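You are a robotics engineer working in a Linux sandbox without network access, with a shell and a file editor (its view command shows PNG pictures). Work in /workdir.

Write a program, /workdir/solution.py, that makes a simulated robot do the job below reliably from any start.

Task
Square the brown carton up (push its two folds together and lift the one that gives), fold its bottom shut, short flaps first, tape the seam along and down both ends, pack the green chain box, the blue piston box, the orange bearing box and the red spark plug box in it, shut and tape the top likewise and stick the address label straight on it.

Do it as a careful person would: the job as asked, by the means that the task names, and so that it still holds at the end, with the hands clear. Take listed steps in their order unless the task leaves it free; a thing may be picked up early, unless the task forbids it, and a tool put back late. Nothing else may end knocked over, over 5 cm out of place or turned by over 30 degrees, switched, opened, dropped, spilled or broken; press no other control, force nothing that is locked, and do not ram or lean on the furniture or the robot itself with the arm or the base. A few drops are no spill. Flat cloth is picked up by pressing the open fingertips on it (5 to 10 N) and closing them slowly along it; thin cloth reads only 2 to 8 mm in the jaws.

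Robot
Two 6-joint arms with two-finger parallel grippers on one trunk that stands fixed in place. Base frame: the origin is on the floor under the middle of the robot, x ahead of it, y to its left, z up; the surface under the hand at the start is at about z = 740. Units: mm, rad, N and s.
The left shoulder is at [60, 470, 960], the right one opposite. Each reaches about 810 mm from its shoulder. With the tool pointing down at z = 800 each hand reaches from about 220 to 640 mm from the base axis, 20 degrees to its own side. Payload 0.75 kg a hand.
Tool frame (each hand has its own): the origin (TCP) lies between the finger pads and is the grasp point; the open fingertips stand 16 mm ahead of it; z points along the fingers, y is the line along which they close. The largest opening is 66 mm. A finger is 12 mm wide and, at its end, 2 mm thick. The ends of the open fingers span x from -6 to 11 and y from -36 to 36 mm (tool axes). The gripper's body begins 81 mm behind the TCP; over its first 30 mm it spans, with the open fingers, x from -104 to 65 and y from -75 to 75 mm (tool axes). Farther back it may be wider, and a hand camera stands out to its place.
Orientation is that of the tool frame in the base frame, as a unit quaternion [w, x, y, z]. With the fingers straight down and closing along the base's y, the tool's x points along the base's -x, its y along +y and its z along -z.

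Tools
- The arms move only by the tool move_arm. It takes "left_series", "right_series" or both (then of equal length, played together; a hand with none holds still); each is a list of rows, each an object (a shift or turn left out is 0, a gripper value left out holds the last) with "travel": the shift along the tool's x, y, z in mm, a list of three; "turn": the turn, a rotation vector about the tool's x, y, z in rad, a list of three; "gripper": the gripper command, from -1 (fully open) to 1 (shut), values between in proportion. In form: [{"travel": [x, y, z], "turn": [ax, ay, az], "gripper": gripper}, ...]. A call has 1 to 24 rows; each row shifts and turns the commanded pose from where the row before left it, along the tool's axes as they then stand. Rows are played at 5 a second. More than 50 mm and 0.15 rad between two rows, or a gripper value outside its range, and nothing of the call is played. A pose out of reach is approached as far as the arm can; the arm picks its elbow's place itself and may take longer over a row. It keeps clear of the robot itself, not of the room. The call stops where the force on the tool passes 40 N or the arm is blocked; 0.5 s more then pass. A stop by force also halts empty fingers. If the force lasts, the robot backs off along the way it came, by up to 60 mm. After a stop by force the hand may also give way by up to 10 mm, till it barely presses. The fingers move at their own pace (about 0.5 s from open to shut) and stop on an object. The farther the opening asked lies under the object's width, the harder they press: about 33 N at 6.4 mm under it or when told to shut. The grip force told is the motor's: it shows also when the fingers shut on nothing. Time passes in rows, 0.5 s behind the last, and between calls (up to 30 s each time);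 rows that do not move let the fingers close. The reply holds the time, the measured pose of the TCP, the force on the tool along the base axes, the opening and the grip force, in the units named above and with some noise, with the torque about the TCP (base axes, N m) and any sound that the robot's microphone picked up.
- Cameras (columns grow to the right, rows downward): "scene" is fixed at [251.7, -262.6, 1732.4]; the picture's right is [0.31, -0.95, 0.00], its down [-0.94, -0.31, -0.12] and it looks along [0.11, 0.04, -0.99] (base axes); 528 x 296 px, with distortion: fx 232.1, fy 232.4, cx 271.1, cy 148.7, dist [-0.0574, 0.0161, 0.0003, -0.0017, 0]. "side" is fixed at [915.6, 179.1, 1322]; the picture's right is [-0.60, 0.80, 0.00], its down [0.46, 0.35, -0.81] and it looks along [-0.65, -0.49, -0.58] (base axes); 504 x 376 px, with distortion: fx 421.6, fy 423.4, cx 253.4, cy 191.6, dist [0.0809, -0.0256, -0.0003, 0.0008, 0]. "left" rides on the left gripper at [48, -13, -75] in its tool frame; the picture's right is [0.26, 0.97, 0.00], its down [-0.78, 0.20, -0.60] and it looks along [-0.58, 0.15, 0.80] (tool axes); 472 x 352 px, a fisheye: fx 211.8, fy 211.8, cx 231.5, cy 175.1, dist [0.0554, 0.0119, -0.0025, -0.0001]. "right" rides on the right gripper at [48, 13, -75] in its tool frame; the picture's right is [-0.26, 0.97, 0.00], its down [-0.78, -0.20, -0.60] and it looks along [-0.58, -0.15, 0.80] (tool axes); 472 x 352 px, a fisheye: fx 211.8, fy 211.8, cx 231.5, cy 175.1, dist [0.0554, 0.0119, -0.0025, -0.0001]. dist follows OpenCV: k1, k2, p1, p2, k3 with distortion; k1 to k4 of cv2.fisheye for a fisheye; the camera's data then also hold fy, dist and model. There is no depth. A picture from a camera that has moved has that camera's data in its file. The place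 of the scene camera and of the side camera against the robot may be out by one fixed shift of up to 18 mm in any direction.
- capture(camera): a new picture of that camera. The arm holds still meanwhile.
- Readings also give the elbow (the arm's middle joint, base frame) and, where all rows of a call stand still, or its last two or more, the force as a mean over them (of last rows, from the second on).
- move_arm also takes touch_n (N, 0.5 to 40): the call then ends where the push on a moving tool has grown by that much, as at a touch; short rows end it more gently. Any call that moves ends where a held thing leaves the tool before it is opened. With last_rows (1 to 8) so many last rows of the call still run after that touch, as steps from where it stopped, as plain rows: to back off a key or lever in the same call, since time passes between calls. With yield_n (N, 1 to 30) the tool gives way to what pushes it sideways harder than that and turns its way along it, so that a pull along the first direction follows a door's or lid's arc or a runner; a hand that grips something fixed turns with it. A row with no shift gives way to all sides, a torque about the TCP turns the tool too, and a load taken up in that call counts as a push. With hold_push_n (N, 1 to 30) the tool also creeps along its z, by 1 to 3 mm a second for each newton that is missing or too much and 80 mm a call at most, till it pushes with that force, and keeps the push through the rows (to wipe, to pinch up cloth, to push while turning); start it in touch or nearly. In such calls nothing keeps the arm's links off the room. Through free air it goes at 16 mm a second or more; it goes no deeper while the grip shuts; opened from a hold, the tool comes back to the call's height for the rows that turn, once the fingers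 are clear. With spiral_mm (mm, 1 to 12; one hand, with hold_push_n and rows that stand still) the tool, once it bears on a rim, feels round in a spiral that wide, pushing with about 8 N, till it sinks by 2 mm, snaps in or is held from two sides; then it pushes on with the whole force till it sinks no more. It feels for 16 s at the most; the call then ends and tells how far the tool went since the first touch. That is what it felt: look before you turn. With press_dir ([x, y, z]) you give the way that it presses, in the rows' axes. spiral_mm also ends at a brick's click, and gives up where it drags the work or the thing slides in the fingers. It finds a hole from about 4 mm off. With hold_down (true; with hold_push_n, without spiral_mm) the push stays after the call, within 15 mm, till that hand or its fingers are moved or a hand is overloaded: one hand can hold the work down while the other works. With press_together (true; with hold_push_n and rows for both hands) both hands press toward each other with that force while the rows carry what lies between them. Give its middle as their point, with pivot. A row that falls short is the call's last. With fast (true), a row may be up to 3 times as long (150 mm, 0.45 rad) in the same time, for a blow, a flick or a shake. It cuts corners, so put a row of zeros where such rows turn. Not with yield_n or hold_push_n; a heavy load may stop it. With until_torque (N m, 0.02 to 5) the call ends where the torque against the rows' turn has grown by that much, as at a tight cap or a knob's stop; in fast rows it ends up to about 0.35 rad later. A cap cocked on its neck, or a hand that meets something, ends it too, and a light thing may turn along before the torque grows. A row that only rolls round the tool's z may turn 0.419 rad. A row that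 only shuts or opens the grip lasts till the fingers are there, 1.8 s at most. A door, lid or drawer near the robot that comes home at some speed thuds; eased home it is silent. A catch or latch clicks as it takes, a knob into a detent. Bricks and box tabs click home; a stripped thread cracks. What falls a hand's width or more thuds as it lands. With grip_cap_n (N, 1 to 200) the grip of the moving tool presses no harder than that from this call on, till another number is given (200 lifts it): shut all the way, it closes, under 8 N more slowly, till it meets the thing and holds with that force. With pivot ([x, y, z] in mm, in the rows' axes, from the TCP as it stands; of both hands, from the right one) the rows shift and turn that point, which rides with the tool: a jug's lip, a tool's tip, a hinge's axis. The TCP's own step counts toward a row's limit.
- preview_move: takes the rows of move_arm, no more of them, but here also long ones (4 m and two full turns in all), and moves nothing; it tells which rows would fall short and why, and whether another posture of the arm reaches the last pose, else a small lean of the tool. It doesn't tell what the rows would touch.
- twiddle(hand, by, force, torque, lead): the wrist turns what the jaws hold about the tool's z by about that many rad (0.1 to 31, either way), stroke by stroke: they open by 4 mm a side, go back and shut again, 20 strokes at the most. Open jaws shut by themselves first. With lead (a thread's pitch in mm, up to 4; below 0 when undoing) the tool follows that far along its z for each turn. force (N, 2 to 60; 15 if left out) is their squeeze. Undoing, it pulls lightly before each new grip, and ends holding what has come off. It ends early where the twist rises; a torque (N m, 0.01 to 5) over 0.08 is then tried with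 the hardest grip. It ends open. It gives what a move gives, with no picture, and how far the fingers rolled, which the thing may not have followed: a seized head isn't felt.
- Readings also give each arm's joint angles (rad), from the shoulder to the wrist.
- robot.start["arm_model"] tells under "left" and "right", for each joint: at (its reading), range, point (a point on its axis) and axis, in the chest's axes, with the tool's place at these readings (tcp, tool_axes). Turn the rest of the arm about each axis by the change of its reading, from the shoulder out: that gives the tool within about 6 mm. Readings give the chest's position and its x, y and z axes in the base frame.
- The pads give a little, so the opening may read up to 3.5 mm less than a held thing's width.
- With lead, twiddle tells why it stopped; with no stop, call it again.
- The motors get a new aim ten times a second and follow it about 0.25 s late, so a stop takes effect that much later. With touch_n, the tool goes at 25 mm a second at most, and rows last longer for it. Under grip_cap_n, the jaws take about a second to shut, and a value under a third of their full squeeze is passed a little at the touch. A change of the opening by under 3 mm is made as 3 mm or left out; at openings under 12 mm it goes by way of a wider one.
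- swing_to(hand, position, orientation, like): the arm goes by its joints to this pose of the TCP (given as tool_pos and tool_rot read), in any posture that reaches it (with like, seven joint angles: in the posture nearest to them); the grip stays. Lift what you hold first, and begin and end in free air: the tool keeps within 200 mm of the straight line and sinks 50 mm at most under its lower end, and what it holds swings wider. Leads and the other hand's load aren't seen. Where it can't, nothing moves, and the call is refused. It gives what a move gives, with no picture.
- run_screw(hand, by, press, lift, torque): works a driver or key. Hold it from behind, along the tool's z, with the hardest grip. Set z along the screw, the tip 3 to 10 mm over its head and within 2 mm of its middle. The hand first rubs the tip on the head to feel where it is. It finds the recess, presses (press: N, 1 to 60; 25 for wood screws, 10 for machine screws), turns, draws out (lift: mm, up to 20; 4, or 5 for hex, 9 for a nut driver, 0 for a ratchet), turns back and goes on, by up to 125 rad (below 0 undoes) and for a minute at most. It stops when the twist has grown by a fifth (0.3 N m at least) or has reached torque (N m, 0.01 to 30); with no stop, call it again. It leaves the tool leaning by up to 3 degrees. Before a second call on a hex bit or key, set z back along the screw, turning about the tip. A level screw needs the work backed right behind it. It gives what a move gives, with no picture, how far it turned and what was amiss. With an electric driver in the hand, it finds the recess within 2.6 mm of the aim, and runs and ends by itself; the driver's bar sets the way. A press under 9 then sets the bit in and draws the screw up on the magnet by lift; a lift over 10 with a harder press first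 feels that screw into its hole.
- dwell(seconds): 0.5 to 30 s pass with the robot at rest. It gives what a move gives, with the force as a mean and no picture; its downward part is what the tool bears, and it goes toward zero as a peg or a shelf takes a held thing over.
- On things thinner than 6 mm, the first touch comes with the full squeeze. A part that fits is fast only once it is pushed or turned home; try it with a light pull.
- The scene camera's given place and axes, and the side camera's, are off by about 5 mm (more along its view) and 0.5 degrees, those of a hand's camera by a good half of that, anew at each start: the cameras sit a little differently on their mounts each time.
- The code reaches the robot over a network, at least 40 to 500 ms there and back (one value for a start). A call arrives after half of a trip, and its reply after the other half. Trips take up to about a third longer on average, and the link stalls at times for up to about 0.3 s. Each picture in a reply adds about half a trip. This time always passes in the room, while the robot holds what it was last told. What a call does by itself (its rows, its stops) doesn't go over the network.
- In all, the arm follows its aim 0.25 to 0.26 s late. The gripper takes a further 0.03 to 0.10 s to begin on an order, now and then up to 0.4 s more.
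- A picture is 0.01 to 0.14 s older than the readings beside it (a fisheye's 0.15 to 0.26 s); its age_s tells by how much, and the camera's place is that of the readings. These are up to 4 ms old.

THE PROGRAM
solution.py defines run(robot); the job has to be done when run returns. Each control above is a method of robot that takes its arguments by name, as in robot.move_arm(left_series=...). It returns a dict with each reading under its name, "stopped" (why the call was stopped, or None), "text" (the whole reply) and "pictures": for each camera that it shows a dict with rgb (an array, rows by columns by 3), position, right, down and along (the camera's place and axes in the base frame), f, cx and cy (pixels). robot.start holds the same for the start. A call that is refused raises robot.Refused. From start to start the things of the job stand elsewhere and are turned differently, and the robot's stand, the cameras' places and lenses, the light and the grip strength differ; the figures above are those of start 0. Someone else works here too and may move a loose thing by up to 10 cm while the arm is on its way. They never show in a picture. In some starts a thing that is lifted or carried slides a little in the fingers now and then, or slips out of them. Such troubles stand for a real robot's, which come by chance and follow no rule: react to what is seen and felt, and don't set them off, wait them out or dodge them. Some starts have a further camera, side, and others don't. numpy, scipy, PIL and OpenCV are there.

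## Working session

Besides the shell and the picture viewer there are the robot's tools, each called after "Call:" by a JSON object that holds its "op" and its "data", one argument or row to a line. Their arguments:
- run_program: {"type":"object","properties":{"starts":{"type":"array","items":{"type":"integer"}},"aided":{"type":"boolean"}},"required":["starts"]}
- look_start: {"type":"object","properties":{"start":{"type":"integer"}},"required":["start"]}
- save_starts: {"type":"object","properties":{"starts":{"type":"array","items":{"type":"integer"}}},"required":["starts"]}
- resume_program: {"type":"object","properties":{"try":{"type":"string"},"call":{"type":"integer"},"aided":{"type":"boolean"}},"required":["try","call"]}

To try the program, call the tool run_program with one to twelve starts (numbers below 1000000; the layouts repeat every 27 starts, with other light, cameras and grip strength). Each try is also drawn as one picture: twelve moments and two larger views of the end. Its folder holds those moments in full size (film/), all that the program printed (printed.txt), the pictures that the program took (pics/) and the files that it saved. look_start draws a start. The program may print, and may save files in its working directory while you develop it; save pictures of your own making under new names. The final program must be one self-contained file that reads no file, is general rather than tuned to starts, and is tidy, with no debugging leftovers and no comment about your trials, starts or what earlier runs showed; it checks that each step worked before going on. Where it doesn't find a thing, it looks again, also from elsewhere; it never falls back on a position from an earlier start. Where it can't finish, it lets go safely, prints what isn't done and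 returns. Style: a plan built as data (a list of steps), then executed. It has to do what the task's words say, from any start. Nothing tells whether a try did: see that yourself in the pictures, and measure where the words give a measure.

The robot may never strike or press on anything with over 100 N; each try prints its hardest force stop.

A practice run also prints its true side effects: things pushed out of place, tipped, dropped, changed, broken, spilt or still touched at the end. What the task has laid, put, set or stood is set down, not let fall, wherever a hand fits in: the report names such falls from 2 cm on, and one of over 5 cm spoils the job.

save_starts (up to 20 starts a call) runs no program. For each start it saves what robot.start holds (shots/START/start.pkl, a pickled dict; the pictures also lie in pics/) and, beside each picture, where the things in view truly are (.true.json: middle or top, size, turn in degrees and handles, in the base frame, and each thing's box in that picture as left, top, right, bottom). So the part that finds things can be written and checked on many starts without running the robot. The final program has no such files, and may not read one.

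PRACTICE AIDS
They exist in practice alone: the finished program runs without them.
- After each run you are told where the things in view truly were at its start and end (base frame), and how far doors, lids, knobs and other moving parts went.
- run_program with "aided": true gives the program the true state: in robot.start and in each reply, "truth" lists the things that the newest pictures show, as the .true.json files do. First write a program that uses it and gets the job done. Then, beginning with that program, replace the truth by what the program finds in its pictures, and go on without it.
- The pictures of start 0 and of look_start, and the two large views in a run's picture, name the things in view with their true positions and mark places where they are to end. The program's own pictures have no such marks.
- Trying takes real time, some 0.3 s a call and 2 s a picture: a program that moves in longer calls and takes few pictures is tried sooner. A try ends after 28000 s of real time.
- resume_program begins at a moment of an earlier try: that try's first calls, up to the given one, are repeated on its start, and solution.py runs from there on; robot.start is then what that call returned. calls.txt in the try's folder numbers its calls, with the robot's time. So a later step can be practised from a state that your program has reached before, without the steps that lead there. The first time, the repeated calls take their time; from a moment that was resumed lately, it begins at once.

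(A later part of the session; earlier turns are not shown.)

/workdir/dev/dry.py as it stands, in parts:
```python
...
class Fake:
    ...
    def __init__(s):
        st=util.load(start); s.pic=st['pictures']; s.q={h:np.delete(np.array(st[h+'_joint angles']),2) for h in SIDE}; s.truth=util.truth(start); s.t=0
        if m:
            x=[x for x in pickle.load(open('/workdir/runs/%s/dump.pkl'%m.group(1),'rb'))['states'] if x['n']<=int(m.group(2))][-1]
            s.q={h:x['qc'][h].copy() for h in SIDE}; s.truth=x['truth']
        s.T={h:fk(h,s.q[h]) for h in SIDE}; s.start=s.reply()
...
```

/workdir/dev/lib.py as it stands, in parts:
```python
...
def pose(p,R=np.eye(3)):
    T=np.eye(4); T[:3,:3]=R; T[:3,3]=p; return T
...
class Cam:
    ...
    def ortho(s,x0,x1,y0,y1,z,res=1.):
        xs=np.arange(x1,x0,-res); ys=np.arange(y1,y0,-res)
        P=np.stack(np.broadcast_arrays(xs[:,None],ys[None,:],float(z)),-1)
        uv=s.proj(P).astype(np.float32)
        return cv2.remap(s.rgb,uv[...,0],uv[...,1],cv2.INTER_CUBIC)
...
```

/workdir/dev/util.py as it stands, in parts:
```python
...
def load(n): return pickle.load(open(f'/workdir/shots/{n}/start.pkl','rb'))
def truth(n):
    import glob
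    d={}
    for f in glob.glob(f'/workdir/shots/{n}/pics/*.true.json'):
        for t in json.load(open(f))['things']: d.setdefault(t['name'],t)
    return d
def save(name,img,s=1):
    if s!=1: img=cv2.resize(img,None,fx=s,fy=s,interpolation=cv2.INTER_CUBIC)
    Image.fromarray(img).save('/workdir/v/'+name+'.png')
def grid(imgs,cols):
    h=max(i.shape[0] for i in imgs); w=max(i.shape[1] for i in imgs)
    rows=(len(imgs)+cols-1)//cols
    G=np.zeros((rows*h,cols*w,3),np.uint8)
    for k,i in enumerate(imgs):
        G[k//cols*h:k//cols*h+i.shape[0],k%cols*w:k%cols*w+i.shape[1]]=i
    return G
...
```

```bash
cd /workdir; for r in 017 035 036 037 039 041; do echo "=== $r"; cat runs/${r}_*/solution.py; done; ls runs
```

```text
=== 017
import sys; sys.path.insert(0,'/workdir/dev')
from bot import *
u=-Y; v=X; o=np.array([404,-79,740.])
def P(p,e,s=1):
    return pose(p,frame(v*np.cos(D(e))-Z*np.sin(D(e)),x=s*u))
def paths(s):
    edge=o+u*110-v*120+Z*98; far=o+u*110+v*120
    low=lambda p,e:shift(P(p,e,s),-16*P(p,e)[:3,2]+33*(v*np.sin(D(e))+Z*np.cos(D(e))))
    A=[low(edge-v*12+Z*50,42),low(edge-v*12-Z*14,42),low(edge+v*22-Z*14,42)]
    G=lambda a:far+rot(u,-D(a))@(edge+v*22-far)
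    B=[P(G(20)-v*45,42,s)]
    C=[P(G(a)+Z*z-v*d,e,s) for a,e,z,d in ((35,45,10,80),(55,60,20,130),(75,77,20,180),(90,90,15,215),(90,90,0,215))]
    return A,B,C
def go(b):
    b.move(left=shift(b.goal('left'),Z*200-u*120),right=shift(b.goal('right'),Z*120+u*20))
    A,B,C=paths(1)
    b.swing('right',A[0],A+B+C); b.move(right=A[1:],step=15); b.move(right=B,step=15); b.state('side')
    b.grip('right',1); b.state('side')
    b.move(right=C[:2],step=20); b.state('side')
    b.move(right=C[2:-1],step=20); b.state('side')
    b.move(right=C[-1],step=8); b.state('side'); b.cap('right')
run=runner(go,start=19,resume=('012_start19',27))
if __name__=='__main__':
    for s in (1,-1): A,B,C=paths(s); print(best('right',A+B+C),[T[:3,3].round() for T in A+B+C])
=== 035
import sys; sys.path.insert(0,'/workdir/dev')
from bot import *
g=lambda w:1-2*w/66
def stroke(b,K,axis,ks,force=0,swing=False,opening=60):
    W={};P={}
    for h,s in (('left',1),('right',-1)):
        o=K[:3,0]*s if axis=='t' else -K[:3,1]*s; hinge=K[:3,3]+(o*100 if axis=='t' else o*72+Z*4); W[h]=[]
        for phi,r,off,tl,tr in ks:
            a=D(phi); e=-o*np.sin(a)+Z*np.cos(a); m=o*np.cos(a)+Z*np.sin(a); tl=D(tl if s>0 else tr)
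            az=rz(D(100))[:,0] if (h,axis)==('left','w') else o
            W[h].append(tip(hinge+e*r+m*off,-az*np.sin(tl)-Z*np.cos(tl),x=-az))
        P[h]=-m*force
    if swing:
        for h in ('right','left'): b.swing(h,W[h][0],W[h][1:],grip={h:g(opening if axis=='t' else 0)})
    else: b.move(**W,push=P,step=10,hold=1,ramp=5)
def go(b):
    b.state(); K=rim(b); b.log(K[:3,3])
    ks=[(0,100,-40,42,20),(0,50,-36,40,20),(-20,52,-18,38,20),(-40,52,-8,32,20),(-60,52,-4,30,20),(-78,52,-2,30,20)]
    stroke(b,K,'w',ks,swing=True); stroke(b,K,'w',ks[1:2]); b.state(); stroke(b,K,'w',ks[2:4],-5); b.state(); stroke(b,K,'w',ks[4:],-7); b.state(); b.state('side')
    stroke(b,K,'w',[ks[4],ks[3],(-20,55,-22,38,20),(0,100,-20,42,20)]); b.state(); K=rim(b)
    b.move(left=shift(b.goal('left'),Y*100+Z*20))
    ks=[(0,100,35,25,-15),(0,58,35,25,-8),(0,58,10,25,0),(25,56,8,25,0),(50,54,6,22,0),(75,52,4,20,0),(100,50,2,15,0),(120,48,2,15,0),(140,48,2,15,0)]
    stroke(b,K,'t',ks,swing=True); stroke(b,K,'t',ks[1:3]); stroke(b,K,'t',ks[3:5],4); b.state(); stroke(b,K,'t',ks[5:7],6); b.state(); stroke(b,K,'t',ks[7:],6); b.state(); b.state('side')
    stroke(b,K,'t',[ks[7],ks[6],ks[5],(20,110,0,25,-5)]); b.state(); b.state('side')
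run=runner(go,start=19,resume=('033_start19',74))
=== 036
import sys; sys.path.insert(0,'/workdir/dev')
from bot import *
def go(b):
    b.state(); K=rim(b); b.log(K[:3,3])
    ks=[(-45,110,5,42,30),(-62,85,5,40,30),(-62,70,0,40,30),(-30,56,10,40,30),(0,56,8,40,30),(25,56,8,40,30),(50,56,6,40,30),(70,56,4,40,30),(90,54,3,40,30)]
    b.move(left=shift(b.goal('left'),Y*100+Z*30),right=shift(b.goal('right'),-Y*60-X*40+Z*30))
    stroke(b,K,'w',ks,swing=True); stroke(b,K,'w',ks[1:3]); b.state(); stroke(b,K,'w',ks[3:5],3); b.state(); stroke(b,K,'w',ks[5:7],6); b.state(); stroke(b,K,'w',ks[7:],9); b.state(); b.state('side')
run=runner(go,start=19,resume=('035_start19',102))
=== 037
import sys; sys.path.insert(0,'/workdir/dev')
from bot import *
G=pose([439,-456,769],rz(D(10)))
hold=pose([-52,-18,0],frame(-Z,x=X))
def go(b):
    K=rim(b); t=K[:3,0]; w=K[:3,1]
    b.move(left=shift(b.goal('left'),Z*70-w*50),right=shift(b.goal('right'),Z*70+w*50),push={h:0*Z for h in SIDE},step=15,hold=1); b.state(); K=rim(b); t=K[:3,0]
    T=G@hold
    b.swing('right',shift(T,Z*150),[T],grip={'right':-1})
    Hd=lambda h:K@tip([70,0,h],[-np.sin(D(42)),0,-np.cos(D(42))],x=[-1,0,0])
    b.swing('left',Hd(90),[Hd(0)],grip={'left':g(50)}); b.move(left=Hd(50),step=15); b.move(left=Hd(8),step=8,push={'left':-Z*18},ramp=5,hold=1); b.state(); b.state('side')
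    b.move(right=T,step=15,hold=1); b.grip('right',1)
    b.by('right',Z*280,step=15,hold=3); b.cap('right'); b.cap('side'); b.cap('scene'); t=b.truth['red tape gun']; b.log(t)
    H=inv(pose(t['centre'],rz(D(t['yaw']))@ry(D(t['tilt']))))@b.at('right'); b.log(H.round(2))
    if t['tilt']<5: H=pose([-60.5,-19.7,0],ry(D(-54))@frame(-Z,x=X))
    b.mem['H']=H
    b.mem['loadright']=(3.5,(inv(H)@[20,-5,0,1])[:3],(inv(H)@np.r_[ROLLER,1])[:3])
    K=rim(b); t=K[:3,0]
    T=lambda s,h,psi:gunat(K[:3,3]+t*s+Z*h,t,psi)@H
    b.swing('right',T(-150,10,10),[T(-114,-45,0),T(40,18,10)]); b.state('side')
    b.move(right=[T(-135,-45,0),T(-116,-45,0)],step=12); b.move(push={'right':t*5},hold=3); b.state('side'); b.cap('left')
    b.move(right=[T(-114,-6,0)],step=8,hold=1); b.state('side')
    for a in (30,60,90): b.move(right=T(-102-12*np.cos(D(a)),6+12*np.sin(D(a)),a/9),push={'right':6*(t*np.cos(D(a))-Z*np.sin(D(a)))},hold=1,ramp=1)
    b.move(right=T(-40,18,10),step=8,hold=1); b.state('side'); b.state()
    b.move(right=T(30,18,10),step=8,hold=1); b.state('side'); b.state(); b.cap('left'); b.log(list(b.fresh))
run=runner(go,start=19,resume=('036_start19',117))
=== 039
import sys; sys.path.insert(0,'/workdir/dev')
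from bot import *
G=pose([439,-456,769],rz(D(10)))
def go(b):
    b.state(); K=rim(b); t=K[:3,0]; w=K[:3,1]; H=b.mem['H']
    T=lambda s,h,psi:gunat(K[:3,3]+t*s+Z*h-w*8,t,psi)@H
    b.move(right=[T(-135,-55,-12),T(-116,-55,-12)],step=12); b.move(push={'right':t*8},hold=3); b.state()
    for h in (-40,-25,-10): b.move(right=T(-114,h,-12),step=8,hold=1)
    b.move(right=T(-114,6,-12),step=8,hold=1); b.state()
    b.move(right=T(-112,24,-12),push={'right':t*5},step=8,hold=1)
    b.move(right=T(-95,20,-10),push={'right':t*3-Z*6},step=8,hold=1); b.state()
    b.move(right=T(-40,18,0),step=8,hold=1)
    b.move(right=T(30,18,0),step=8,hold=1); b.state()
    b.move(left=shift(b.goal('left'),Z*25+t*15),push={'left':Z*0},step=10,hold=1)
    az=rz(D(85))[:,0]
    L=lambda d,h:tip(K[:3,3]-t*30-w*(50+d)+Z*h,-az*np.sin(D(50))-Z*np.cos(D(50)),x=-az)
    b.move(left=shift(b.goal('left'),-w*120+t*20),grip={'left':1})
    b.swing('left',L(50,50),[L(0,6)]); b.move(left=[L(0,30),L(0,6)],step=12); b.move(push={'left':-Z*15},hold=3); b.state()
    b.move(right=T(85,18,10),step=8,hold=1); b.state()
    b.move(right=T(108,18,25),push={'right':t*3-Z*5},step=8,hold=1); b.state()
    b.move(right=T(122,10,45),push={'right':t*3-Z*4},step=8,hold=1); b.state()
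    b.move(right=T(120,-10,58),push={'right':-Z*3},step=8,hold=1); b.state()
    b.move(right=T(114,-15,60),push={'right':-t*7-Z*3},step=8,hold=1); b.state()
    for h in (-35,-55): b.move(right=T(114,h,60),step=8,hold=1); b.state()
    for p in (45,35,25,15): b.move(right=T(102+max(12,25.4*np.cos(D(p))-12.5*np.sin(D(p))),-55,p),push={'right':-t*5-Z*2},hold=2); b.state()
    b.move(right=T(150,-55,20),push={'right':Z*0},step=10,hold=1); b.state()
    b.move(right=T(160,50,20),step=15,hold=1); b.state()
    b.move(left=L(30,60),push={'left':Z*0},step=15); b.by('left',Y*150+Z*40)
    B=lambda tilt,h:shift(G,Z*h)@about([140,0,-29],ry(D(tilt)))
    b.move(right=T(0,90,10))
    b.swing('right',B(35,120)@H,[B(35,0)@H]); b.state(); b.move(right=B(35,0)@H,step=15); b.state()
    b.mem['loadright']=(0,Z*0,Z*0)
    grasp=pose(H[:3,3],frame(-Z,x=X))
    b.move(right=[B(35*(1-k),0)@between(H,grasp,k) for k in (.25,.5,.75,1)],step=12,hold=1); b.state()
    b.grip('right',-1); b.by('right',Z*150); b.state()
    c=K[:3,3]
    for p,tg in ((c-t*230+Z*90+w*40,c-t*100-Z*30),(c+t*200+Z*130+w*20,c+t*100-Z*30)):
        b.by('right',Z*max(0,1060-b.goal('right')[2,3])+X)
        o=[(best('right',[P],b.offs['right'])[0],i,P) for i,P in enumerate(lookpose('right',p,tg,rz(D(a))[:,0]) for a in range(0,360,30))]
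        P=max(o)[2]; b.swing('right',P,hold=2); b.cap('right')
run=runner(go,start=19,resume=('037_start19',135))
=== 041
import sys; sys.path.insert(0,'/workdir/dev')
from bot import *
G=pose([439,-456,769],rz(D(10)))
def go(b):
    b.state(); K=rim(b); t=K[:3,0]; w=K[:3,1]; H=b.mem['H']; c=K[:3,3]
    T=lambda s,h,psi:gunat(K[:3,3]+t*s+Z*h-w*8,t,psi)@H
    def st(s,h,p,ft,fz,**k): b.move(right=T(s,h,p),push={'right':t*ft+Z*fz},step=8,hold=1); roller(b,K)
    st(70,18,25,0,-5); st(90,18,50,0,-5); st(106,18,70,0,-5); st(118,14,78,0,-3); st(114,0,78,-4,-2); st(114,-5,78,-9,0); st(114,-25,78,-9,0); st(114,-45,78,-9,0)
    st(114,-45,55,-4,0); st(116,-45,35,-4,0); st(125,-55,25,0,0); st(150,-55,25,0,0)
    b.move(right=T(160,50,20),step=15,hold=1)
    b.move(left=shift(b.goal('left'),Z*50-w*30),push={'left':Z*0},step=15); b.by('left',Y*150+Z*40)
    B=lambda tilt,h:shift(G,Z*h)@about([140,0,-29],ry(D(tilt)))
    b.move(right=T(0,90,10))
    b.swing('right',B(35,120)@H,[B(35,0)@H]); b.move(right=B(35,0)@H,step=15)
    b.mem['loadright']=(0,Z*0,Z*0)
    grasp=pose(H[:3,3],frame(-Z,x=X))
    b.move(right=[shift(B(35*(1-k),0)@between(H,grasp,k),Z*3*k) for k in (.25,.5,.75,1)],step=12,hold=1)
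    b.grip('right',-1); b.by('right',Z*200)
    p=c+t*230+Z*90-w*60
    P=max((best('left',[P],b.offs['left'])[0],i,P) for i,P in enumerate(lookpose('left',p,c+t*100-Z*30,rz(D(a))[:,0]) for a in range(0,360,30)))[2]
    b.swing('left',P,hold=2); b.cap('left'); b.by('left',Y*100+Z*50)
    b.state(); A=shift(rim(b),-Z*53); S=pose([400,-80,925],rz(D(180))); E=pose([391,-125,799],rz(D(155)))
    az=rz(D(90))[:,0]
    L=lambda C,d=0:tip((C@[0,-74-d,0,1])[:3],-az*np.sin(D(52))-Z*np.cos(D(52)),x=az)
    def R(C,th,al,d=0):
        Q=ry(D(-th)); al=D(al); return C@tip([0,74+d,0],Q@(-Y*np.cos(al)-Z*np.sin(al)),y=Q@X)
    ks=[(shift(A,Z*30),0,62)]+[(between(shift(A,Z*60),S,k),0,62-17*k) for k in (0,.25,.5,.75,1)]+[(S,th,45*np.cos(D(th))) for th in range(15,181,15)]+[(between(S,shift(E,Z*50),k),180,-45-5*k) for k in (.25,.5,.75,1)]+[(E,180,-50)]
    b.swing('right',R(shift(A,Z*60),0,62,40),[R(A,0,62)]+[R(*k) for k in ks],grip={'right':g(60)}); b.swing('left',L(shift(A,Z*50),40),[L(A)]+[L(k[0]) for k in ks],grip={'left':1})
    b.move(left=[L(A,25),L(A)],right=[R(A,0,62,25),R(A,0,62)],step=12); w=A[:3,1]; b.move(push={'left':w*10,'right':-w*10},hold=4); b.state()
    for part in (ks[:2],ks[2:6],ks[6:12],ks[12:18],ks[18:22],ks[22:]):
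        w=part[-1][0][:3,1]
        b.move(left=[L(k[0]) for k in part],right=[R(*k) for k in part],push={'left':w*10,'right':-w*10},ramp=12,step=12,hold=1); b.state('side'); b.state()
    b.move(push={'left':w*0,'right':w*0},hold=3); b.move(left=L(shift(E,Z*10),30),right=R(shift(E,Z*10),180,-50,30),step=12); b.state(); b.log(b.fresh)
run=runner(go,start=19,resume=('039_start19',157))
003_start0
004_start0
005_start19
006_start19
006_start5
007_start19
008_start19
009_start19
010_start19
011_start19
012_start19
013_start19
014_start19
015_start19
016_start19
017_start19
018_start19
019_start19
020_start19
021_start19
022_start19
023_start19
024_start19
025_start19
026_start19
027_start19
028_start19
029_start19
030_start19
031_start19
032_start19
033_start19
034_start19
035_start19
036_start19
037_start19
038_start19
039_start19
040_start19
041_start19
042_start19
043_start19
044_start19
045_start19
```

```bash
cd /workdir; for r in 011 009; do echo "=== $r"; cat runs/${r}_*/solution.py; done; for r in 011 012 017 018 019; do echo "=== $r"; cat runs/${r}_*/log.txt | cut -c1-170 | head -40; done; ls start0/pics; ls shots/19/pics
```

```text
=== 011
import sys; sys.path.insert(0,'/workdir/dev')
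from bot import *
def go(b):
    u=-Y; o=np.array([405,-80,740.])
    # leading corner (tool x=-4) placed at a,h
    def corner(a,h,t,s):
        T=tip(o+u*a+Z*h,s*u*np.sin(t)-Z*np.cos(t),x=-s*u); return shift(T,4*T[:3,0])
    L=lambda a,h,t=D(18):corner(a,h,t,1)
    R=lambda a,h,t=D(20):corner(a,h,t,-1)
    b.move(left=L(-108,20),right=R(250,20))
    b.move(left=L(-108,4),right=R(250,9),step=4,hold=1)
    b.move(left=L(-100,4),right=R(240,9),step=4,hold=1); b.cap('left'); b.cap('right')
    for f in (14,20,26):
        b.move(push={'left':u*f/2,'right':-u*f/2}); b.move(push={'left':u*f,'right':-u*f},hold=2)
        b.move(right=R(240,21),step=3,hold=1); b.state()
        if b.truth['brown carton back wall']['now']<175: break
        b.move(right=R(240,9),step=3,hold=1)
    b.move(right=R(237,40),step=3,hold=1); b.state()
    b.move(push={'left':u*4,'right':-u*4},hold=2); b.state()
run=runner(go,start=19,resume=('007_start19',3))
=== 009
import sys; sys.path.insert(0,'/workdir/dev')
from bot import *
def go(b):
    u=-Y
    def O():
        o=np.array(b.truth['brown carton']['centre']); o[2]=740; return o
    o=O()
    L=lambda a,h,t=D(38):tip(o+u*a+Z*h,u*np.sin(t)-Z*np.cos(t),x=-X)
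    R=lambda a,h,t:tip(o+u*a+Z*h,-u*np.sin(t)-Z*np.cos(t),x=u)
    b.move(left=shift(b.goal('left'),Z*50),grip={'left':1})
    b.move(left=L(-112,50)); b.move(left=L(-112,12)); b.move(left=L(-104,1),step=4,hold=1)
    for t,h in ((20,8),(0,4),(10,7)):
        t=D(t)
        b.move(right=R(256,h,t)); b.move(right=R(240,h,t),step=6)
        b.move(right=R(215,h,t),left=L(-96,1),step=4,hold=1); b.state()
        b.move(right=R(205,h+12,t),step=3,hold=1); b.state()
        if b.truth['brown carton back wall']['now']<175: break
        b.move(right=R(256,h,t),left=L(-104,1),step=10)
    b.cap('left'); b.cap('right')
run=runner(go,start=19,resume=('007_start19',3))
=== 011
#4 10s/7 move L tip [404  30 759] e[-1 -2  1] F[-8 10  2] w66.0 R tip [ 402 -336  755] e[-3 -2 -3] F[-3 -2  2] w66.0
#5 12s/8 move L tip [406  29 745] e[ 0 -3  2] F[-6  7  4] w66.0 R tip [ 401 -335  746] e[-4 -1 -2] F[-5 -1  5] w66.0
#6 14s/10 move L tip [406  23 744] e[1 0 1] F[-9 11  4] w66.0 R tip [ 407 -322  747] e[2 1 0] F[-7 -2  4] w66.0
#9 17s/15 move L tip [404  22 744] e[-1 -2  1] F[-6 14  4] w66.0 R tip [ 407 -322  747] e[2 2 0] F[-6 -8  4] w66.0
#10 18s/17 move L tip [404  22 744] e[-1 -1  1] F[-6 21  2] w66.0 R tip [ 406 -321  747] e[1 3 0] F[ -6 -15   3] w66.0
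#11 20s/19 move R tip [ 408 -321  760] e[3 3 1] F[  3 -12  -7] w66.0
   pic2  BW:178 FB:0 LB:0 LT:0 LW:2 RB:0 RT:0 RW:2 | carton [404, -79, 746] y-90.0 t2 | inside [360, -77, 817] y-90.0 tNone | gun [439, -456, 769] y10.0 t0
#13 23s/23 move R tip [ 407 -320  747] e[ 2  3 -1] F[ -7 -13   5] w66.0
#14 24s/24 move L tip [404  23 743] e[-1 -1  0] F[-4 15  4] w66.0 R tip [ 407 -320  747] e[ 2  3 -1] F[ -8 -11   5] w66.0
#15 26s/26 move L tip [403  22 743] e[-2 -2  0] F[ 4 14  2] w66.0 R tip [ 407 -320  747] e[ 2  3 -1] F[ -5 -19   5] w66.0
#16 28s/28 move R tip [ 409 -320  762] e[3 4 2] F[  5 -17  -7] w66.0
   pic3  BW:172 FB:0 LB:0 LT:0 LW:7 RB:0 RT:0 RW:7 | carton [404, -79, 742] y-90.0 t0 | inside [359, -79, 814] y-90.0 tNone | gun [439, -456, 769] y10.0 t0
#18 31s/33 move R tip [ 407 -317  781] e[2 4 3] F[ -2 -18  -4] w66.0
   pic4  BT:0 BW:163 FB:0 LB:0 LT:0 LW:16 RB:0 RT:0 RW:16 | carton [402, -80, 742] y-90.0 t0 | inside [358, -80, 813] y-90.0 tNone
#20 33s/36 move L tip [402  21 743] e[-3 -3  0] F[ 8 -5  2] w66.0 R tip [ 408 -318  783] e[3 3 4] F[ 6 -2 -5] w66.0
   pic5  BT:0 BW:167 FB:0 LB:0 LT:0 LW:12 RB:0 RT:0 RW:12 | carton [403, -80, 745] y-90.0 t2 | inside [358, -78, 816] y-90.0 tNone
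=== 012
#19 34s/65 move R tip [ 409 -291  832] e[4 0 7] F[ -3 -14   1] w66.0 L tip [403  22 742] e[-2 -2  0] F[8 2 1] w66.0
   pic0  BB:0 BT:0 BW:140 FB:0 FT:0 LB:0 LT:0 LW:39 RT:0 | carton [402, -81, 742] y-90.0 t0 | inside [357, -81, 814] y-90.0 tNone
#21 37s/74 move L tip [405  22 747] e[ 0 -1  4] F[1 5 8] w66.0 R tip [ 410 -255  862] e[ 5 -1  6] F[ 0 -7 -1] w65.7
   pic1  BB:0 BT:0 BW:119 FB:0 FT:0 LB:0 LT:0 LW:60 RT:0 | carton [403, -79, 744] y-91.0 t2 | inside [358, -81, 816] y-91.0 tNone
#23 41s/83 move R tip [ 409 -178  885] e[ 4  5 11] F[-5 -7  7] w65.4
   pic2  BB:0 BT:0 BW:86 FB:1 FT:0 LB:0 LT:0 LW:93 RT:0 | carton [403, -80, 746] y-91.0 t2 | inside [357, -82, 817] y-91.0 tNone
#25 43s/88 move L tip [405  22 746] e[0 0 3] F[-2  3  8] w66.0 R tip [ 412 -182  885] e[ 7  2 10] F[-2 -3  9] w66.0
   pic3  BB:0 BT:0 BW:87 FB:1 FT:0 LB:0 LT:0 LW:92 RT:0 | carton [403, -80, 745] y-91.0 t2 | inside [358, -82, 817] y-91.0 tNone
#27 47s/96 move R tip [ 406 -254  870] e[1 0 1] F[ 9  4 -3] w66.0
   pic4  BB:0 BT:0 BW:137 FB:1 FT:0 LB:0 LT:0 LW:43 RT:0 | carton [404, -79, 744] y-91.0 t1 | inside [359, -81, 816] y-91.0 tNone
   pic5  BB:0 BT:0 BW:137 FB:0 LB:0 LT:0 LW:43 RT:0 RW:43 | carton [404, -80, 744] y-91.0 t1 | inside [359, -81, 816] y-91.0 tNone
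#31 56s/112 move L tip [406  25 771] e[1 0 0] F[ 2 -2  3] w66.0
#32 60s/116 move R tip [ 404 -173  862] e[-1 -1  0] F[2 1 4] w66.0
   pic6  BB:0 BT:0 BW:137 FB:0 LB:0 LT:0 LW:42 RT:0 RW:42 | carton [405, -80, 742] y-91.0 t0 | inside [360, -80, 813] y-91.0 tNone
#34 62s/120 move R tip [ 402 -246  864] e[-3 -2  0] F[ 8  5 -2] w66.0
   pic7  BB:0 BT:0 BW:137 FB:0 LB:0 LT:0 LW:42 RT:0 RW:42 | carton [405, -80, 742] y-91.0 t0 | inside [360, -80, 813] y-91.0 tNone
#36 66s/125 move R tip [ 404 -148  860] e[-1 -1 -3] F[2 1 4] w66.0
   pic8  BB:0 BT:0 BW:137 FB:0 LB:0 LT:0 LW:42 RT:0 RW:42 | carton [405, -80, 742] y-91.0 t0 | inside [360, -80, 813] y-91.0 tNone
#38 69s/129 move R tip [ 405 -244  865] e[0 0 2] F[ 9  4 -4] w66.0
   pic9  BB:0 BT:0 BW:137 FB:0 LB:0 LT:0 LW:42 RT:0 RW:42 | carton [405, -80, 742] y-91.0 t0 | inside [360, -80, 813] y-91.0 tNone
#40 74s/135 move R tip [ 406 -123  863] e[1 1 1] F[-8 -5  2] w66.0
   pic10  BB:0 BT:0 BW:137 FB:0 LB:0 LT:0 LW:42 RT:0 RW:42 | carton [405, -80, 742] y-91.0 t0 | inside [360, -80, 813] y-91.0 tNone
#42 77s/140 move R tip [ 406 -246  865] e[ 0 -2  1] F[ 9  4 -2] w66.0
   pic11  BB:0 BT:0 BW:137 FB:0 LB:0 LT:0 LW:42 RT:0 RW:42 | carton [405, -80, 742] y-91.0 t0 | inside [360, -80, 813] y-91.0 tNone
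   pic12  BB:0 BT:0 BW:137 FB:0 LB:0 LT:0 LW:42 RB:0 RT:0 | carton [405, -80, 742] y-91.0 t0 | inside [360, -80, 813] y-91.0 tNone
=== 017
#28 49s/12 move L tip [409 141 944] e[ 4 -2  0] F[ 1  0 -6] w66.0 R tip [ 404 -274  991] e[-1  0  2] F[-1  0 -6] w66.0
#29 52s/14 swing R tip [ 294 -189  914] e[0 0 1] F[ 3  8 -1] w66.0
#30 55s/17 move R tip [ 328 -189  848] e[ 0  0 -1] F[-5 -7  2] w66.0
#31 57s/21 move R tip [ 320 -188  896] e[0 1 0] F[ 1 -2 -8] w66.0
   pic0  BB:-1 BT:0 BW:136 FB:0 LB:0 LW:43 RB:0 RT:0 RW:43 | carton [394, -82, 760] y-92.0 t9 | inside [361, -81, 838] y-92.0 tNone
#33 59s/25 move R tip [ 320 -187  899] e[1 2 3] F[ 1  0 -3] w6.0
   pic1  BB:-7 BT:0 BW:139 FB:0 LB:0 LW:40 RB:0 RT:0 RW:40 | carton [398, -77, 771] y-92.0 t16 | inside [375, -76, 852] y-92.0 tNone
#35 62s/31 move R tip [ 358 -190  980] e[ 1 -1 -1] F[-6 -7 -3] w2.7
   pic2  BB:-3 BT:0 BW:144 FB:0 LB:0 LW:35 RB:0 RT:0 RW:35 | carton [347, -69, 838] y-91.0 t55 | inside [380, -69, 916] y-91.0 tNone
#37 65s/37 move R tip [ 420 -197  972] e[12 -8 15] F[-5 -7  9] w2.7
   pic3  BB:1 BT:0 BW:167 FB:0 LB:0 LW:12 RB:0 RT:0 RW:12 | carton [392, -52, 861] y-91.0 t87 | inside [462, -53, 909] y-91.0 tNone
#39 68s/42 move R tip [ 423 -196  967] e[15 -8 25] F[ 2 -2 26] w2.7
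   pic4  BB:3 BT:0 BW:168 FB:0 LB:0 LW:11 RB:-2 RT:0 RW:11 | carton [395, -52, 861] y-91.0 t89 | inside [466, -53, 907] y-91.0 tNone
=== 018
#32 58s/23 move R tip [ 319 -187  898] e[0 2 2] F[ 0 -1 -3] w6.0
#33 61s/26 move R tip [ 372 -190  989] e[ 0 -1  0] F[ 0  1 -8] w2.4
   pic0  BB:-1 BT:0 BW:130 FB:0 LB:0 LW:49 RB:0 RT:0 RW:49 | carton [378, -93, 831] y-91.0 t41 | inside [392, -93, 914] y-91.0 tNone
#35 64s/34 move R tip [ 401 -191  993] e[ 1 -2 -1] F[-9 -7 -5] w2.4
   pic1  BB:-2 BT:0 BW:136 FB:0 LB:0 LW:43 RB:0 RT:0 RW:43 | carton [301, -83, 877] y-90.0 t87 | inside [370, -82, 925] y-90.0 tNone
#37 66s/40 move R tip [ 424 -191  971] e[ 3 -2 17] F[-6 -6 17] w2.7
   pic2  BB:3 BT:3 BW:136 FB:0 LB:0 LW:43 RB:0 RT:0 RW:43 | carton [317, -83, 867] y-90.0 t94 | inside [392, -83, 907] y-90.0 tNone
#39 68s/45 move R tip [ 432 -191  969] e[11 -3 25] F[ 9  4 28] w2.7
   pic3  BB:7 BT:5 BW:136 FB:0 LB:0 LW:43 RB:-3 RT:-2 RW:43 | carton [325, -83, 870] y-90.0 t96 | inside [401, -83, 907] y-90.0 tNone
#41 71s/49 move R tip [ 421 -192  942] e[ 1 -3 -2] F[2 0 6] w66.0
   pic4  BB:0 BT:1 BW:136 FB:0 LB:0 LW:44 RB:-1 RT:-1 RW:44 | carton [316, -79, 861] y-92.0 t90 | inside [387, -82, 906] y-92.0 tNone
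#43 73s/52 move R tip [ 422 -190 1023] e[ 2 -1 -1] F[-1 -3 -5] w66.0
   pic5  BB:0 BW:136 FB:0 LB:0 LT:0 LW:44 RB:-1 RW:44 | carton [316, -79, 861] y-92.0 t90 | inside [387, -82, 906] y-92.0 tNone
=== 019
#44 78s/34 swing L tip [ 316  -34 1023] e[-1 -1  0] F[-5 10 -4] w66.0
#45 81s/38 swing R tip [ 414 -226 1023] e[0 0 0] F[11  4  2] w66.0
#46 82s/39 move L tip [315 -34 992] e[-2 -1 -1] F[ 1 -1  4] w30.0 R tip [ 415 -226  992] e[ 0 -1 -1] F[1 1 4] w30.0
#47 84s/42 move L tip [317 -40 957] e[ 0 -7 24] F[ 0 -2 16] w29.7 R tip [ 426 -219  960] e[11  5 26] F[ 2  2 28] w29.4
   pic0  BB:0 BT:3 BW:136 FB:0 FT:0 LB:0 LT:0 LW:44 RB:1 | carton [318, -79, 861] y-92.0 t90 | inside [390, -82, 906] y-92.0 tNone
#49 87s/47 move L tip [319 -40 953] e[ 2 -6 19] F[ 1 -2 12] w2.7 R tip [ 421 -215  957] e[ 7 10 24] F[ 1  1 26] w2.7
#50 88s/50 move L tip [318 -37 982] e[ 1 -3 -1] F[ 2 -5 -6] w2.4 R tip [ 413 -220  983] e[-1  6  0] F[-3  3 -6] w2.7
   pic1  BB:0 BW:141 FB:-2 FT:0 LB:-2 LT:0 LW:38 RB:0 RT:-1 | carton [316, -76, 891] y-90.0 t91 | inside [389, -76, 934] y-90.0 tNone
#52 91s/56 move R tip [ 460 -127  982] e[ 3 -2 -1] F[-10  -8  -2] w2.7
   pic2  BB:1 BT:0 BW:97 FB:-1 FT:0 LB:-1 LW:82 RB:0 RW:82 | carton [313, -74, 891] y-90.0 t92 | inside [386, -75, 934] y-90.0 tNone
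#54 94s/63 move R tip [446 -60 982] e[ 7 -5 -1] F[ -8 -10  -2] w2.4
   pic3  BB:3 BT:0 BW:68 FB:-1 FT:0 LB:-1 LW:111 RB:0 RW:111 | carton [308, -76, 892] y-91.0 t92 | inside [381, -77, 934] y-91.0 tNone
#56 96s/68 move R tip [414 -20 984] e[ 9 -5  1] F[14  9  1] w2.4
   pic4  BB:3 BT:0 BW:48 FB:-1 FT:0 LB:-1 LW:132 RB:0 RW:132 | carton [302, -78, 893] y-91.0 t93 | inside [376, -80, 934] y-91.0 tNone
#58 100s/75 move R tip [ 457 -126  982] e[ 0 -1 -1] F[12  7  1] w2.4
   pic5  BB:2 BT:0 BW:95 FB:-1 FT:0 LB:-1 LW:84 RB:0 RW:84 | carton [309, -77, 893] y-91.0 t92 | inside [382, -78, 935] y-91.0 tNone
#60 102s/81 move L tip [320 -38 953] e[ 3 -4 20] F[ 1  1 15] w2.7 R tip [ 464 -123  956] e[ 7  1 23] F[ 5  2 19] w2.7
   pic6  BB:1 BT:8 BW:94 FB:0 FT:-4 LB:-1 LW:85 RB:0 RW:85 | carton [318, -78, 861] y-91.0 t90 | inside [390, -79, 906] y-91.0 tNone
#62 105s/87 move R tip [ 458 -128  933] e[ 1 -3  0] F[2 1 6] w29.4
#63 106s/90 move R tip [ 460 -129 1012] e[ 3 -4 -1] F[ 1 -1 -6] w29.7
   pic7  BB:1 BW:95 FB:0 FT:-4 LB:-1 LT:0 LW:85 RB:-1 RW:85 | carton [318, -79, 861] y-91.0 t90 | inside [390, -79, 906] y-91.0 tNone
000_left.json
000_left.png
000_right.json
000_right.png
000_scene.json
000_scene.png
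000_side.json
000_side.png
000_left.json
000_left.png
000_left.true.json
000_right.json
000_right.png
000_right.true.json
000_scene.json
000_scene.png
000_scene.true.json
000_side.json
000_side.png
000_side.true.json
```

View /workdir/start0/pics/000_side.png

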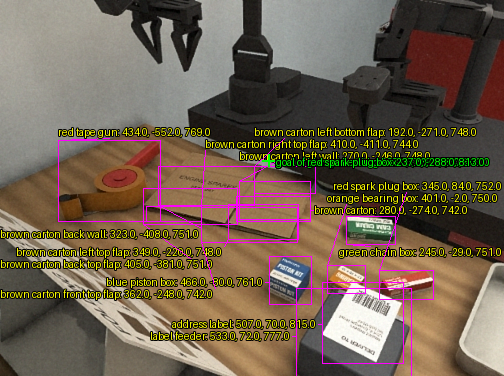

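```bash
cd /workdir; sed -i 's/X,15,s/X,30,s/g' solution.py; python3 dev/dry.py 4; grep -n "label" runs/045_start19/log.txt | head -3
```

```text
      {'name': 'address label', 'centre': [550.0, 220.0, 815.0], 'size': [76.0, 114.0, 0.0], 'yaw': -90.0, 'tilt': 0, 'foot_top_z': [814.0, 816.0]}
#259 76s/0 swing R tip [ 349 -160  982] e[ 1 -1 11] F[0 0 0] w0.0 
{'name': 'address label', 'centre': [550.0, 220.0, 815.0], 'size': [76.0, 114.0, 0.0], 'yaw': -90.0, 'tilt': 0, 'foot_top_z': [814.0, 816.0]}
```

Call:
{"op": "resume_program", "data": {
  "try": "041_start19",
  "call": 196,
  "aided": true
}}

```text
start 19: the program ran to its end; ended at 507 s after 64 calls; force stops 0; side effects: none; picture: runs/046_start19/film.png
truly, at the start (base frame, mm): brown carton middle [405.0, -80.0, 742.0], turned -90.0 degrees; green chain box middle [299.0, 87.0, 751.0], turned -84.0 degrees; brown carton inside top [360.0, -80.0, 813.0], turned -90.0 degrees; blue piston box middle [319.0, 219.0, 761.0], turned 156.0 degrees; orange bearing box middle [482.0, 279.0, 750.0], turned -90.0 degrees; red spark plug box middle [361.0, 304.0, 752.0], turned 171.0 degrees; address label middle [550.0, 220.0, 815.0], turned -90.0 degrees; brown carton left bottom flap middle [323.0, -50.0, 748.0], turned to 0.0 degrees (shut 90.0, open 0.0); brown carton front bottom flap middle [319.0, -80.0, 742.0], turned to 0.0 degrees (shut 90.0, open 0.0); brown carton left wall middle [405.0, -50.0, 748.0], turned to 2.0 degrees (shut 90.0, open 0.0); brown carton back bottom flap middle [319.0, -220.0, 751.0], turned to 0.0 degrees (shut 90.0, open 0.0); brown carton left top flap middle [487.0, -50.0, 748.0], turned to 0.0 degrees (shut 90.0, open 0.0); brown carton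 back wall middle [405.0, -220.0, 751.0], turned to 178.0 degrees (shut 90.0, open 0.0); brown carton front top flap middle [491.0, -80.0, 742.0], turned to 0.0 degrees (shut 90.0, open 0.0); brown carton back top flap middle [491.0, -220.0, 751.0], turned to 0.0 degrees (shut 90.0, open 0.0); label feeder middle [576.0, 220.0, 777.0], turned -90.0 degrees
truly, at the end (base frame, mm): brown carton middle [292.0, -134.0, 861.0], turned -37.0 degrees; green chain box middle [299.0, 87.0, 751.0], turned -84.0 degrees; brown carton inside top [336.0, -77.0, 906.0], turned -37.0 degrees; blue piston box middle [319.0, 219.0, 761.0], turned 156.0 degrees; orange bearing box middle [482.0, 279.0, 750.0], turned -90.0 degrees; red spark plug box middle [361.0, 304.0, 752.0], turned 171.0 degrees; address label middle [334.0, -80.0, 914.0], turned -127.0 degrees; brown carton right bottom flap middle [389.0, -117.0, 908.0], turned to 89.9 degrees (shut 90.0, open 0.0); brown carton front bottom flap middle [314.0, -106.0, 912.0], turned to 90.2 degrees (shut 90.0, open 0.0); brown carton left bottom flap middle [284.0, -37.0, 908.0], turned to 89.9 degrees (shut 90.0, open 0.0); brown carton right wall middle [417.0, -139.0, 861.0], turned to 89.6 degrees (shut 90.0, open 0.0); brown carton back bottom flap middle [358.0, -48.0, 912.0], turned to 90.2 degrees (shut 90.0, open 0.0); brown carton left wall middle [255.0, -15.0, 861.0], turned to 89.6 degrees (shut 90.0, open 0.0); brown carton back wall middle [380.0, -20.0, 861.0], turned to 90.4 degrees (shut 90.0, open 0.0); brown carton front top flap middle [293.0, -133.0, 775.0], turned to 1.1 degrees (shut 90.0, open 0.0); brown carton right top flap middle [418.0, -139.0, 779.0], turned to -1.1 degrees (shut 90.0, open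 0.0)
truly, parts that move: brown carton left bottom flap turns from 90 (shut) to 0 (open) degrees: 0 at the start, 0 to 90 on the way, 89.9 at the end; brown carton front bottom flap turns from 90 (shut) to 0 (open) degrees: 0 at the start, 0 to 90.2 on the way, 90.2 at the end; brown carton left wall turns from 90 (shut) to 0 (open) degrees: 2 at the start, 2 to 89.7 on the way, 89.6 at the end; brown carton back bottom flap turns from 90 (shut) to 0 (open) degrees: 0 at the start, 0 to 90.3 on the way, 90.2 at the end; brown carton left top flap turns from 90 (shut) to 0 (open) degrees: 0 at the start, -0.4 to 0 on the way, -0.4 at the end; brown carton back wall turns from 90 (shut) to 0 (open) degrees: 178 at the start, 90.3 to 178 on the way, 90.4 at the end; brown carton front top flap turns from 90 (shut) to 0 (open) degrees: 0 at the start, 0 to 1.2 on the way, 1.1 at the end; brown carton back top flap turns from 90 (shut) to 0 (open) degrees: 0 at the start, 0 to 1 on the way, 0.6 at the end
```

```bash
cd /workdir; dev/s 70 "cam=['left','right'],cols=4,s=0.8" | cut -c1-170
```

```text
/workdir/runs/046_start19
   pic0  BB:90 BT:0 BW:90 FB:90 LB:90 LT:0 LW:89 RB:90 | carton [350, -178, 861] y-37.0 t90 | inside [394, -121, 906] y-37.0 tNone | gun [433, -458, 769] y10.0 t0
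[(np.float64(0.5585319886964197), 1), (np.float64(0.2928010318889141), -1)]
#198 410s/13 swing L tip [366 295 845] e[-1  2 -3] F[2 0 2] w24.0
#199 413s/17 swing L tip [447 222 905] e[ 0  1 -2] F[ 1 -1  4] w24.0
#200 416s/20 move L tip [464 217 813] e[ 2 -3  0] F[-5  5  5] w24.0
#202 419s/25 move L tip [513 219 812] e[ 1 -1  2] F[-7  5  4] w24.0
      {'name': 'address label', 'centre': [550.0, 220.0, 815.0], 'size': [76.0, 114.0, 0.0], 'yaw': -90.0, 'tilt': 0, 'foot_top_z': [814.0, 816.0]}
#206 423s/33 move L tip [516 219 820] e[ 4 -1 10] F[-11   6  10] w1.8
      {'name': 'address label', 'centre': [551.0, 220.0, 821.0], 'size': [76.0, 114.0, 0.0], 'yaw': -89.0, 'tilt': 0, 'foot_top_z': [815.0, 828.0]}
#210 427s/45 move L tip [485 221 827] e[3 1 2] F[ 8 -5 -8] w0.3
      {'name': 'address label', 'centre': [521.0, 222.0, 826.0], 'size': [76.0, 114.0, 0.0], 'yaw': -89.0, 'tilt': 2, 'foot_top_z': [815.0, 837.0]}
#213 431s/56 move L tip [422 221 887] e[0 1 2] F[ 6 -6 -6] w0.3
      {'name': 'address label', 'centre': [447.0, 222.0, 860.0], 'size': [76.0, 114.0, 0.0], 'yaw': -90.0, 'tilt': 43, 'foot_top_z': [824.0, 897.0]}
#217 435s/66 move L tip [423 218 990] e[ 1 -2  5] F[-1 -1 -6] w0.3
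#218 440s/74 move L tip [ 365 -102  992] e[-1 -2  3] F[-3 11  1] w0.3
      {'name': 'address label', 'centre': [389.0, -120.0, 970.0], 'size': [76.0, 114.0, 0.0], 'yaw': -127.0, 'tilt': 34, 'foot_top_z': [941.0, 999.0]}
#221 447s/89 swing R tip [ 355 -330  936] e[-1 -1 -2] F[ 1 -1  4] w66.0
#222 453s/100 swing R tip [ 329 -211  961] e[-1 -1 -1] F[ 1 -1  5] w66.0
#223 454s/103 swing R tip [ 329 -206  962] e[ 0  0 -1] F[ 1 -1  4] w66.0
#225 457s/109 move L tip [ 365 -102  959] e[-2 -1  0] F[0 0 4] w0.3
      {'name': 'address label', 'centre': [389.0, -121.0, 940.0], 'size': [76.0, 114.0, 0.0], 'yaw': -127.0, 'tilt': 30, 'foot_top_z': [914.0, 966.0]}
#229 461s/122 move L tip [ 364 -103  940] e[-2 -2  2] F[ 0 -1  4] w0.3
      {'name': 'address label', 'centre': [392.0, -124.0, 930.0], 'size': [76.0, 114.0, 0.0], 'yaw': -127.0, 'tilt': 18, 'foot_top_z': [914.0, 947.0]}
#233 465s/135 move L tip [ 364 -102  927] e[-2 -1  3] F[1 0 4] w0.3
      {'name': 'address label', 'centre': [393.0, -124.0, 923.0], 'size': [76.0, 114.0, 0.0], 'yaw': -127.0, 'tilt': 7, 'foot_top_z': [914.0, 933.0]}
#237 468s/148 move L tip [ 365 -102  921] e[-2 -2  6] F[0 2 5] w0.3
      {'name': 'address label', 'centre': [393.0, -124.0, 920.0], 'size': [76.0, 114.0, 0.0], 'yaw': -127.0, 'tilt': 1, 'foot_top_z': [914.0, 927.0]}
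#241 476s/172 swing R tip [ 407 -150  966] e[ 1 -1  1] F[-12  -7  -3] w45.0
#242 478s/178 swing R tip [ 421 -142  965] e[-1  0  1] F[-12  -9  -4] w45.0
#243 480s/183 move R tip [ 421 -143  915] e[-2 -1  1] F[4 1 7] w44.7
#244 482s/188 move R tip [ 420 -143  915] e[-2  0  1] F[ 3  1 14] w44.7
      {'name': 'address label', 'centre': [393.0, -124.0, 920.0], 'size': [76.0, 114.0, 0.0], 'yaw': -127.0, 'tilt': 0, 'foot_top_z': [914.0, 926.0]}
#247 485s/200 move L tip [ 366 -103  924] e[-1 -2  9] F[0 2 2] w11.4
#249 489s/210 move L tip [336 -76 922] e[1 0 1] F[  4 -12  -5] w12.0
      {'name': 'address label', 'centre': [392.0, -124.0, 914.0], 'size': [76.0, 114.0, 0.0], 'yaw': -127.0, 'tilt': 0, 'foot_top_z': [914.0, 914.0]}
#253 493s/223 move L tip [ 311   43 1003] e[0 1 2] F[ 2 -9 -3] w12.3
#255 497s/235 move R tip [362 -99 916] e[ 7 -8  2] F[11  4  8] w45.0
#256 499s/238 move R tip [355 -91 964] e[0 0 0] F[-1  0 -6] w45.0
      {'name': 'address label', 'centre': [334.0, -80.0, 914.0], 'size': [76.0, 114.0, 0.0], 'yaw': -127.0, 'tilt': 0, 'foot_top_z': [914.0, 914.0]}
#259 506s/249 swing R tip [ 348 -160  971] e[ 0 -1  1] F[ 9  4 -1] w66.0
{'name': 'address label', 'centre': [334.0, -80.0, 914.0], 'size': [76.0, 114.0, 0.0], 'yaw': -127.0, 'tilt': 0, 'foot_top_z': [914.0, 914.0]}
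02:38:26
```

View /workdir/v/a.png

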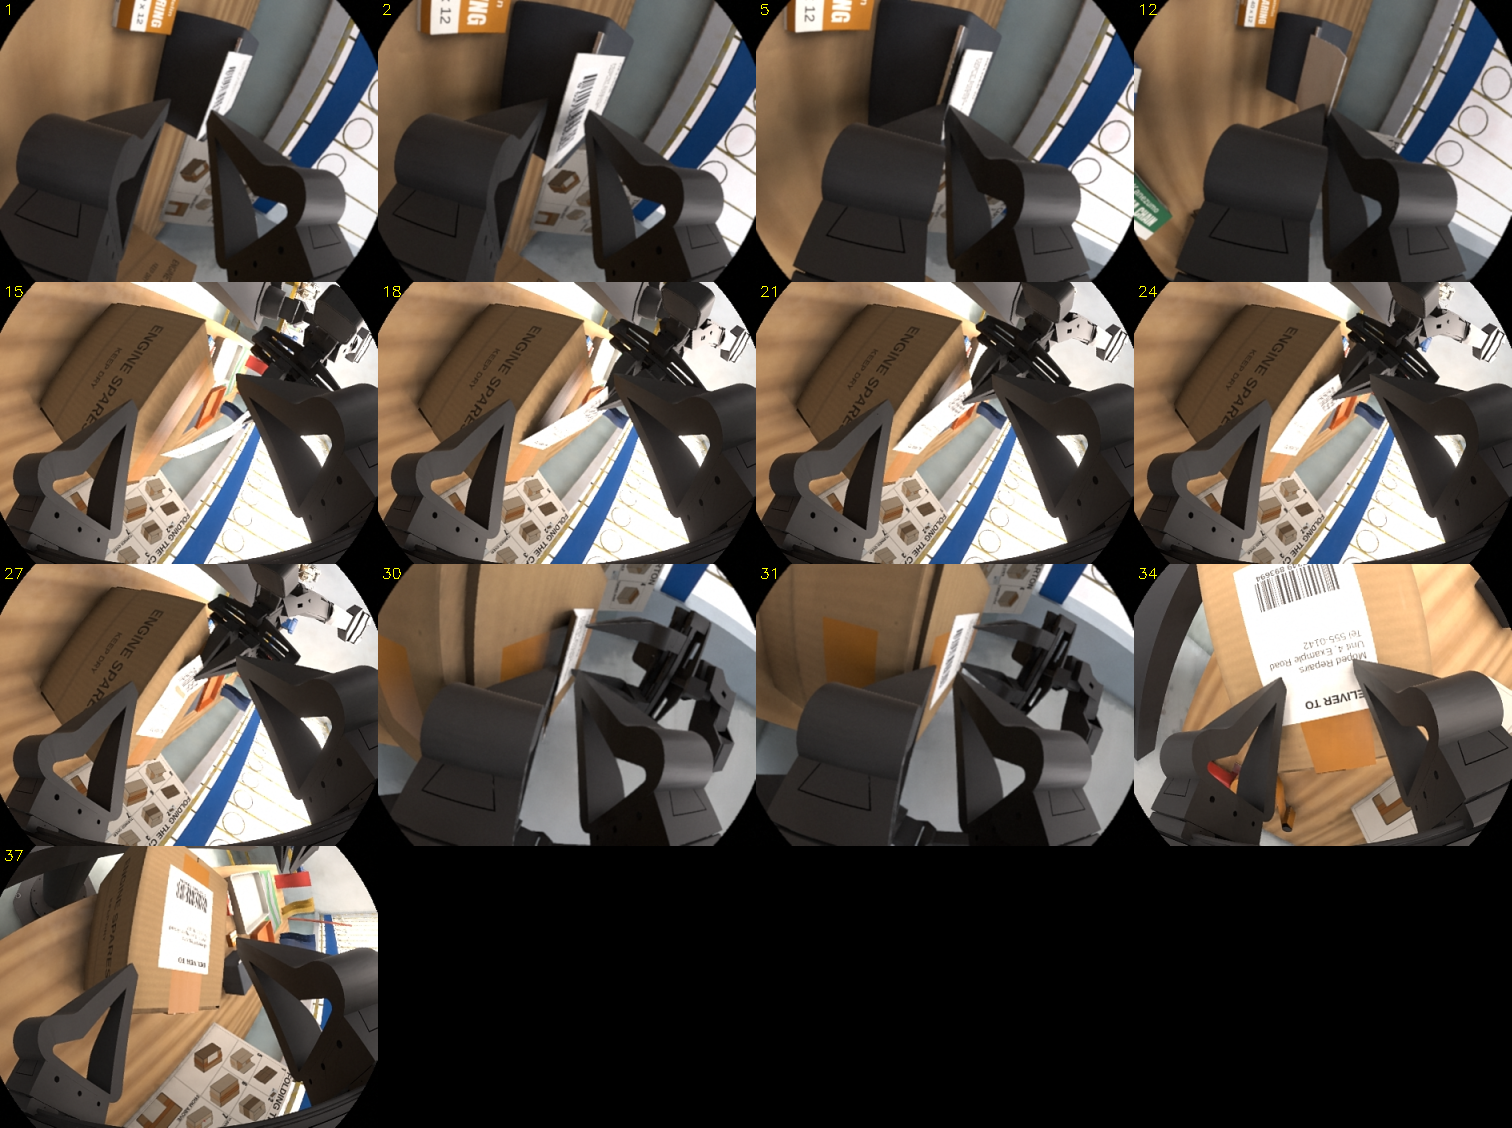

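```bash
cd /workdir
cd dev; cat > lay.py <<'E'
from util import *; from vis import *
ims=[]
for n in range(27):
    st=load(n); tr=truth(n); c=Cam(st['pictures']['scene']); res=3.2
    im=c.ortho(100,800,-750,600,745,res).copy()
    P=lambda p:(int((600-p[1])/res),int((800-p[0])/res))
    def poly(T,x0,x1,y0,y1,col): cv2.polylines(im,[np.array([P(T@[x,y,0,1]) for x,y in((x0,y0),(x1,y0),(x1,y1),(x0,y1))])],True,col,1)
    T=lambda t:pose(t['centre'],rz(np.radians(t['yaw'])))
    for k,t in tr.items():
        if k.endswith(' box') or k=='label feeder': poly(T(t),-t['size'][0]/2,t['size'][0]/2,-t['size'][1]/2,t['size'][1]/2,(0,255,255))
        if k=='brown carton': poly(T(t),-100,240,-120,120,(255,255,0))
        if k=='red tape gun': poly(T(t),-153,153,-62,62,(255,0,255))
    cv2.circle(im,P((390,-115)),3,(0,255,0),-1)
    cv2.putText(im,str(n),(3,14),0,0.5,(255,255,0),1); ims.append(im)
save('a',grid(ims,4))
E
python3 lay.py; python3 -c "
import cv2,pickle,numpy as np; print(cv2.__version__,hasattr(cv2,'SIFT_create'))
for k,x in pickle.load(open('cal.pkl','rb')).items(): print(k,np.degrees(x[:6]).round(1),x[6:9].round(1),np.degrees(x[9:]).round(1))"
```

```text
4.12.0 True
(19, 'right') [ 0.8  0.4 -0.6 -2.4 -0.4  4.2] [-0.1  0.2 -2.4] [-0.2 -0.5  0. ]
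(19, 'left') [-0.5 -0.4  0.6  1.6 -1.3 -0.4] [-2.5  0.   1.4] [-0.   0.1  0. ]
(5, 'right') [ 0.1  0.6 -1.  -0.9  2.4  1.6] [-1.8  0.9 -2.1] [ 0.4 -0.1  0. ]
(5, 'left') [ 0.9  0.7 -1.  -3.3  1.2 -2.4] [-0.5 -0.3 -2.2] [-0.3 -0.2  0. ]
```

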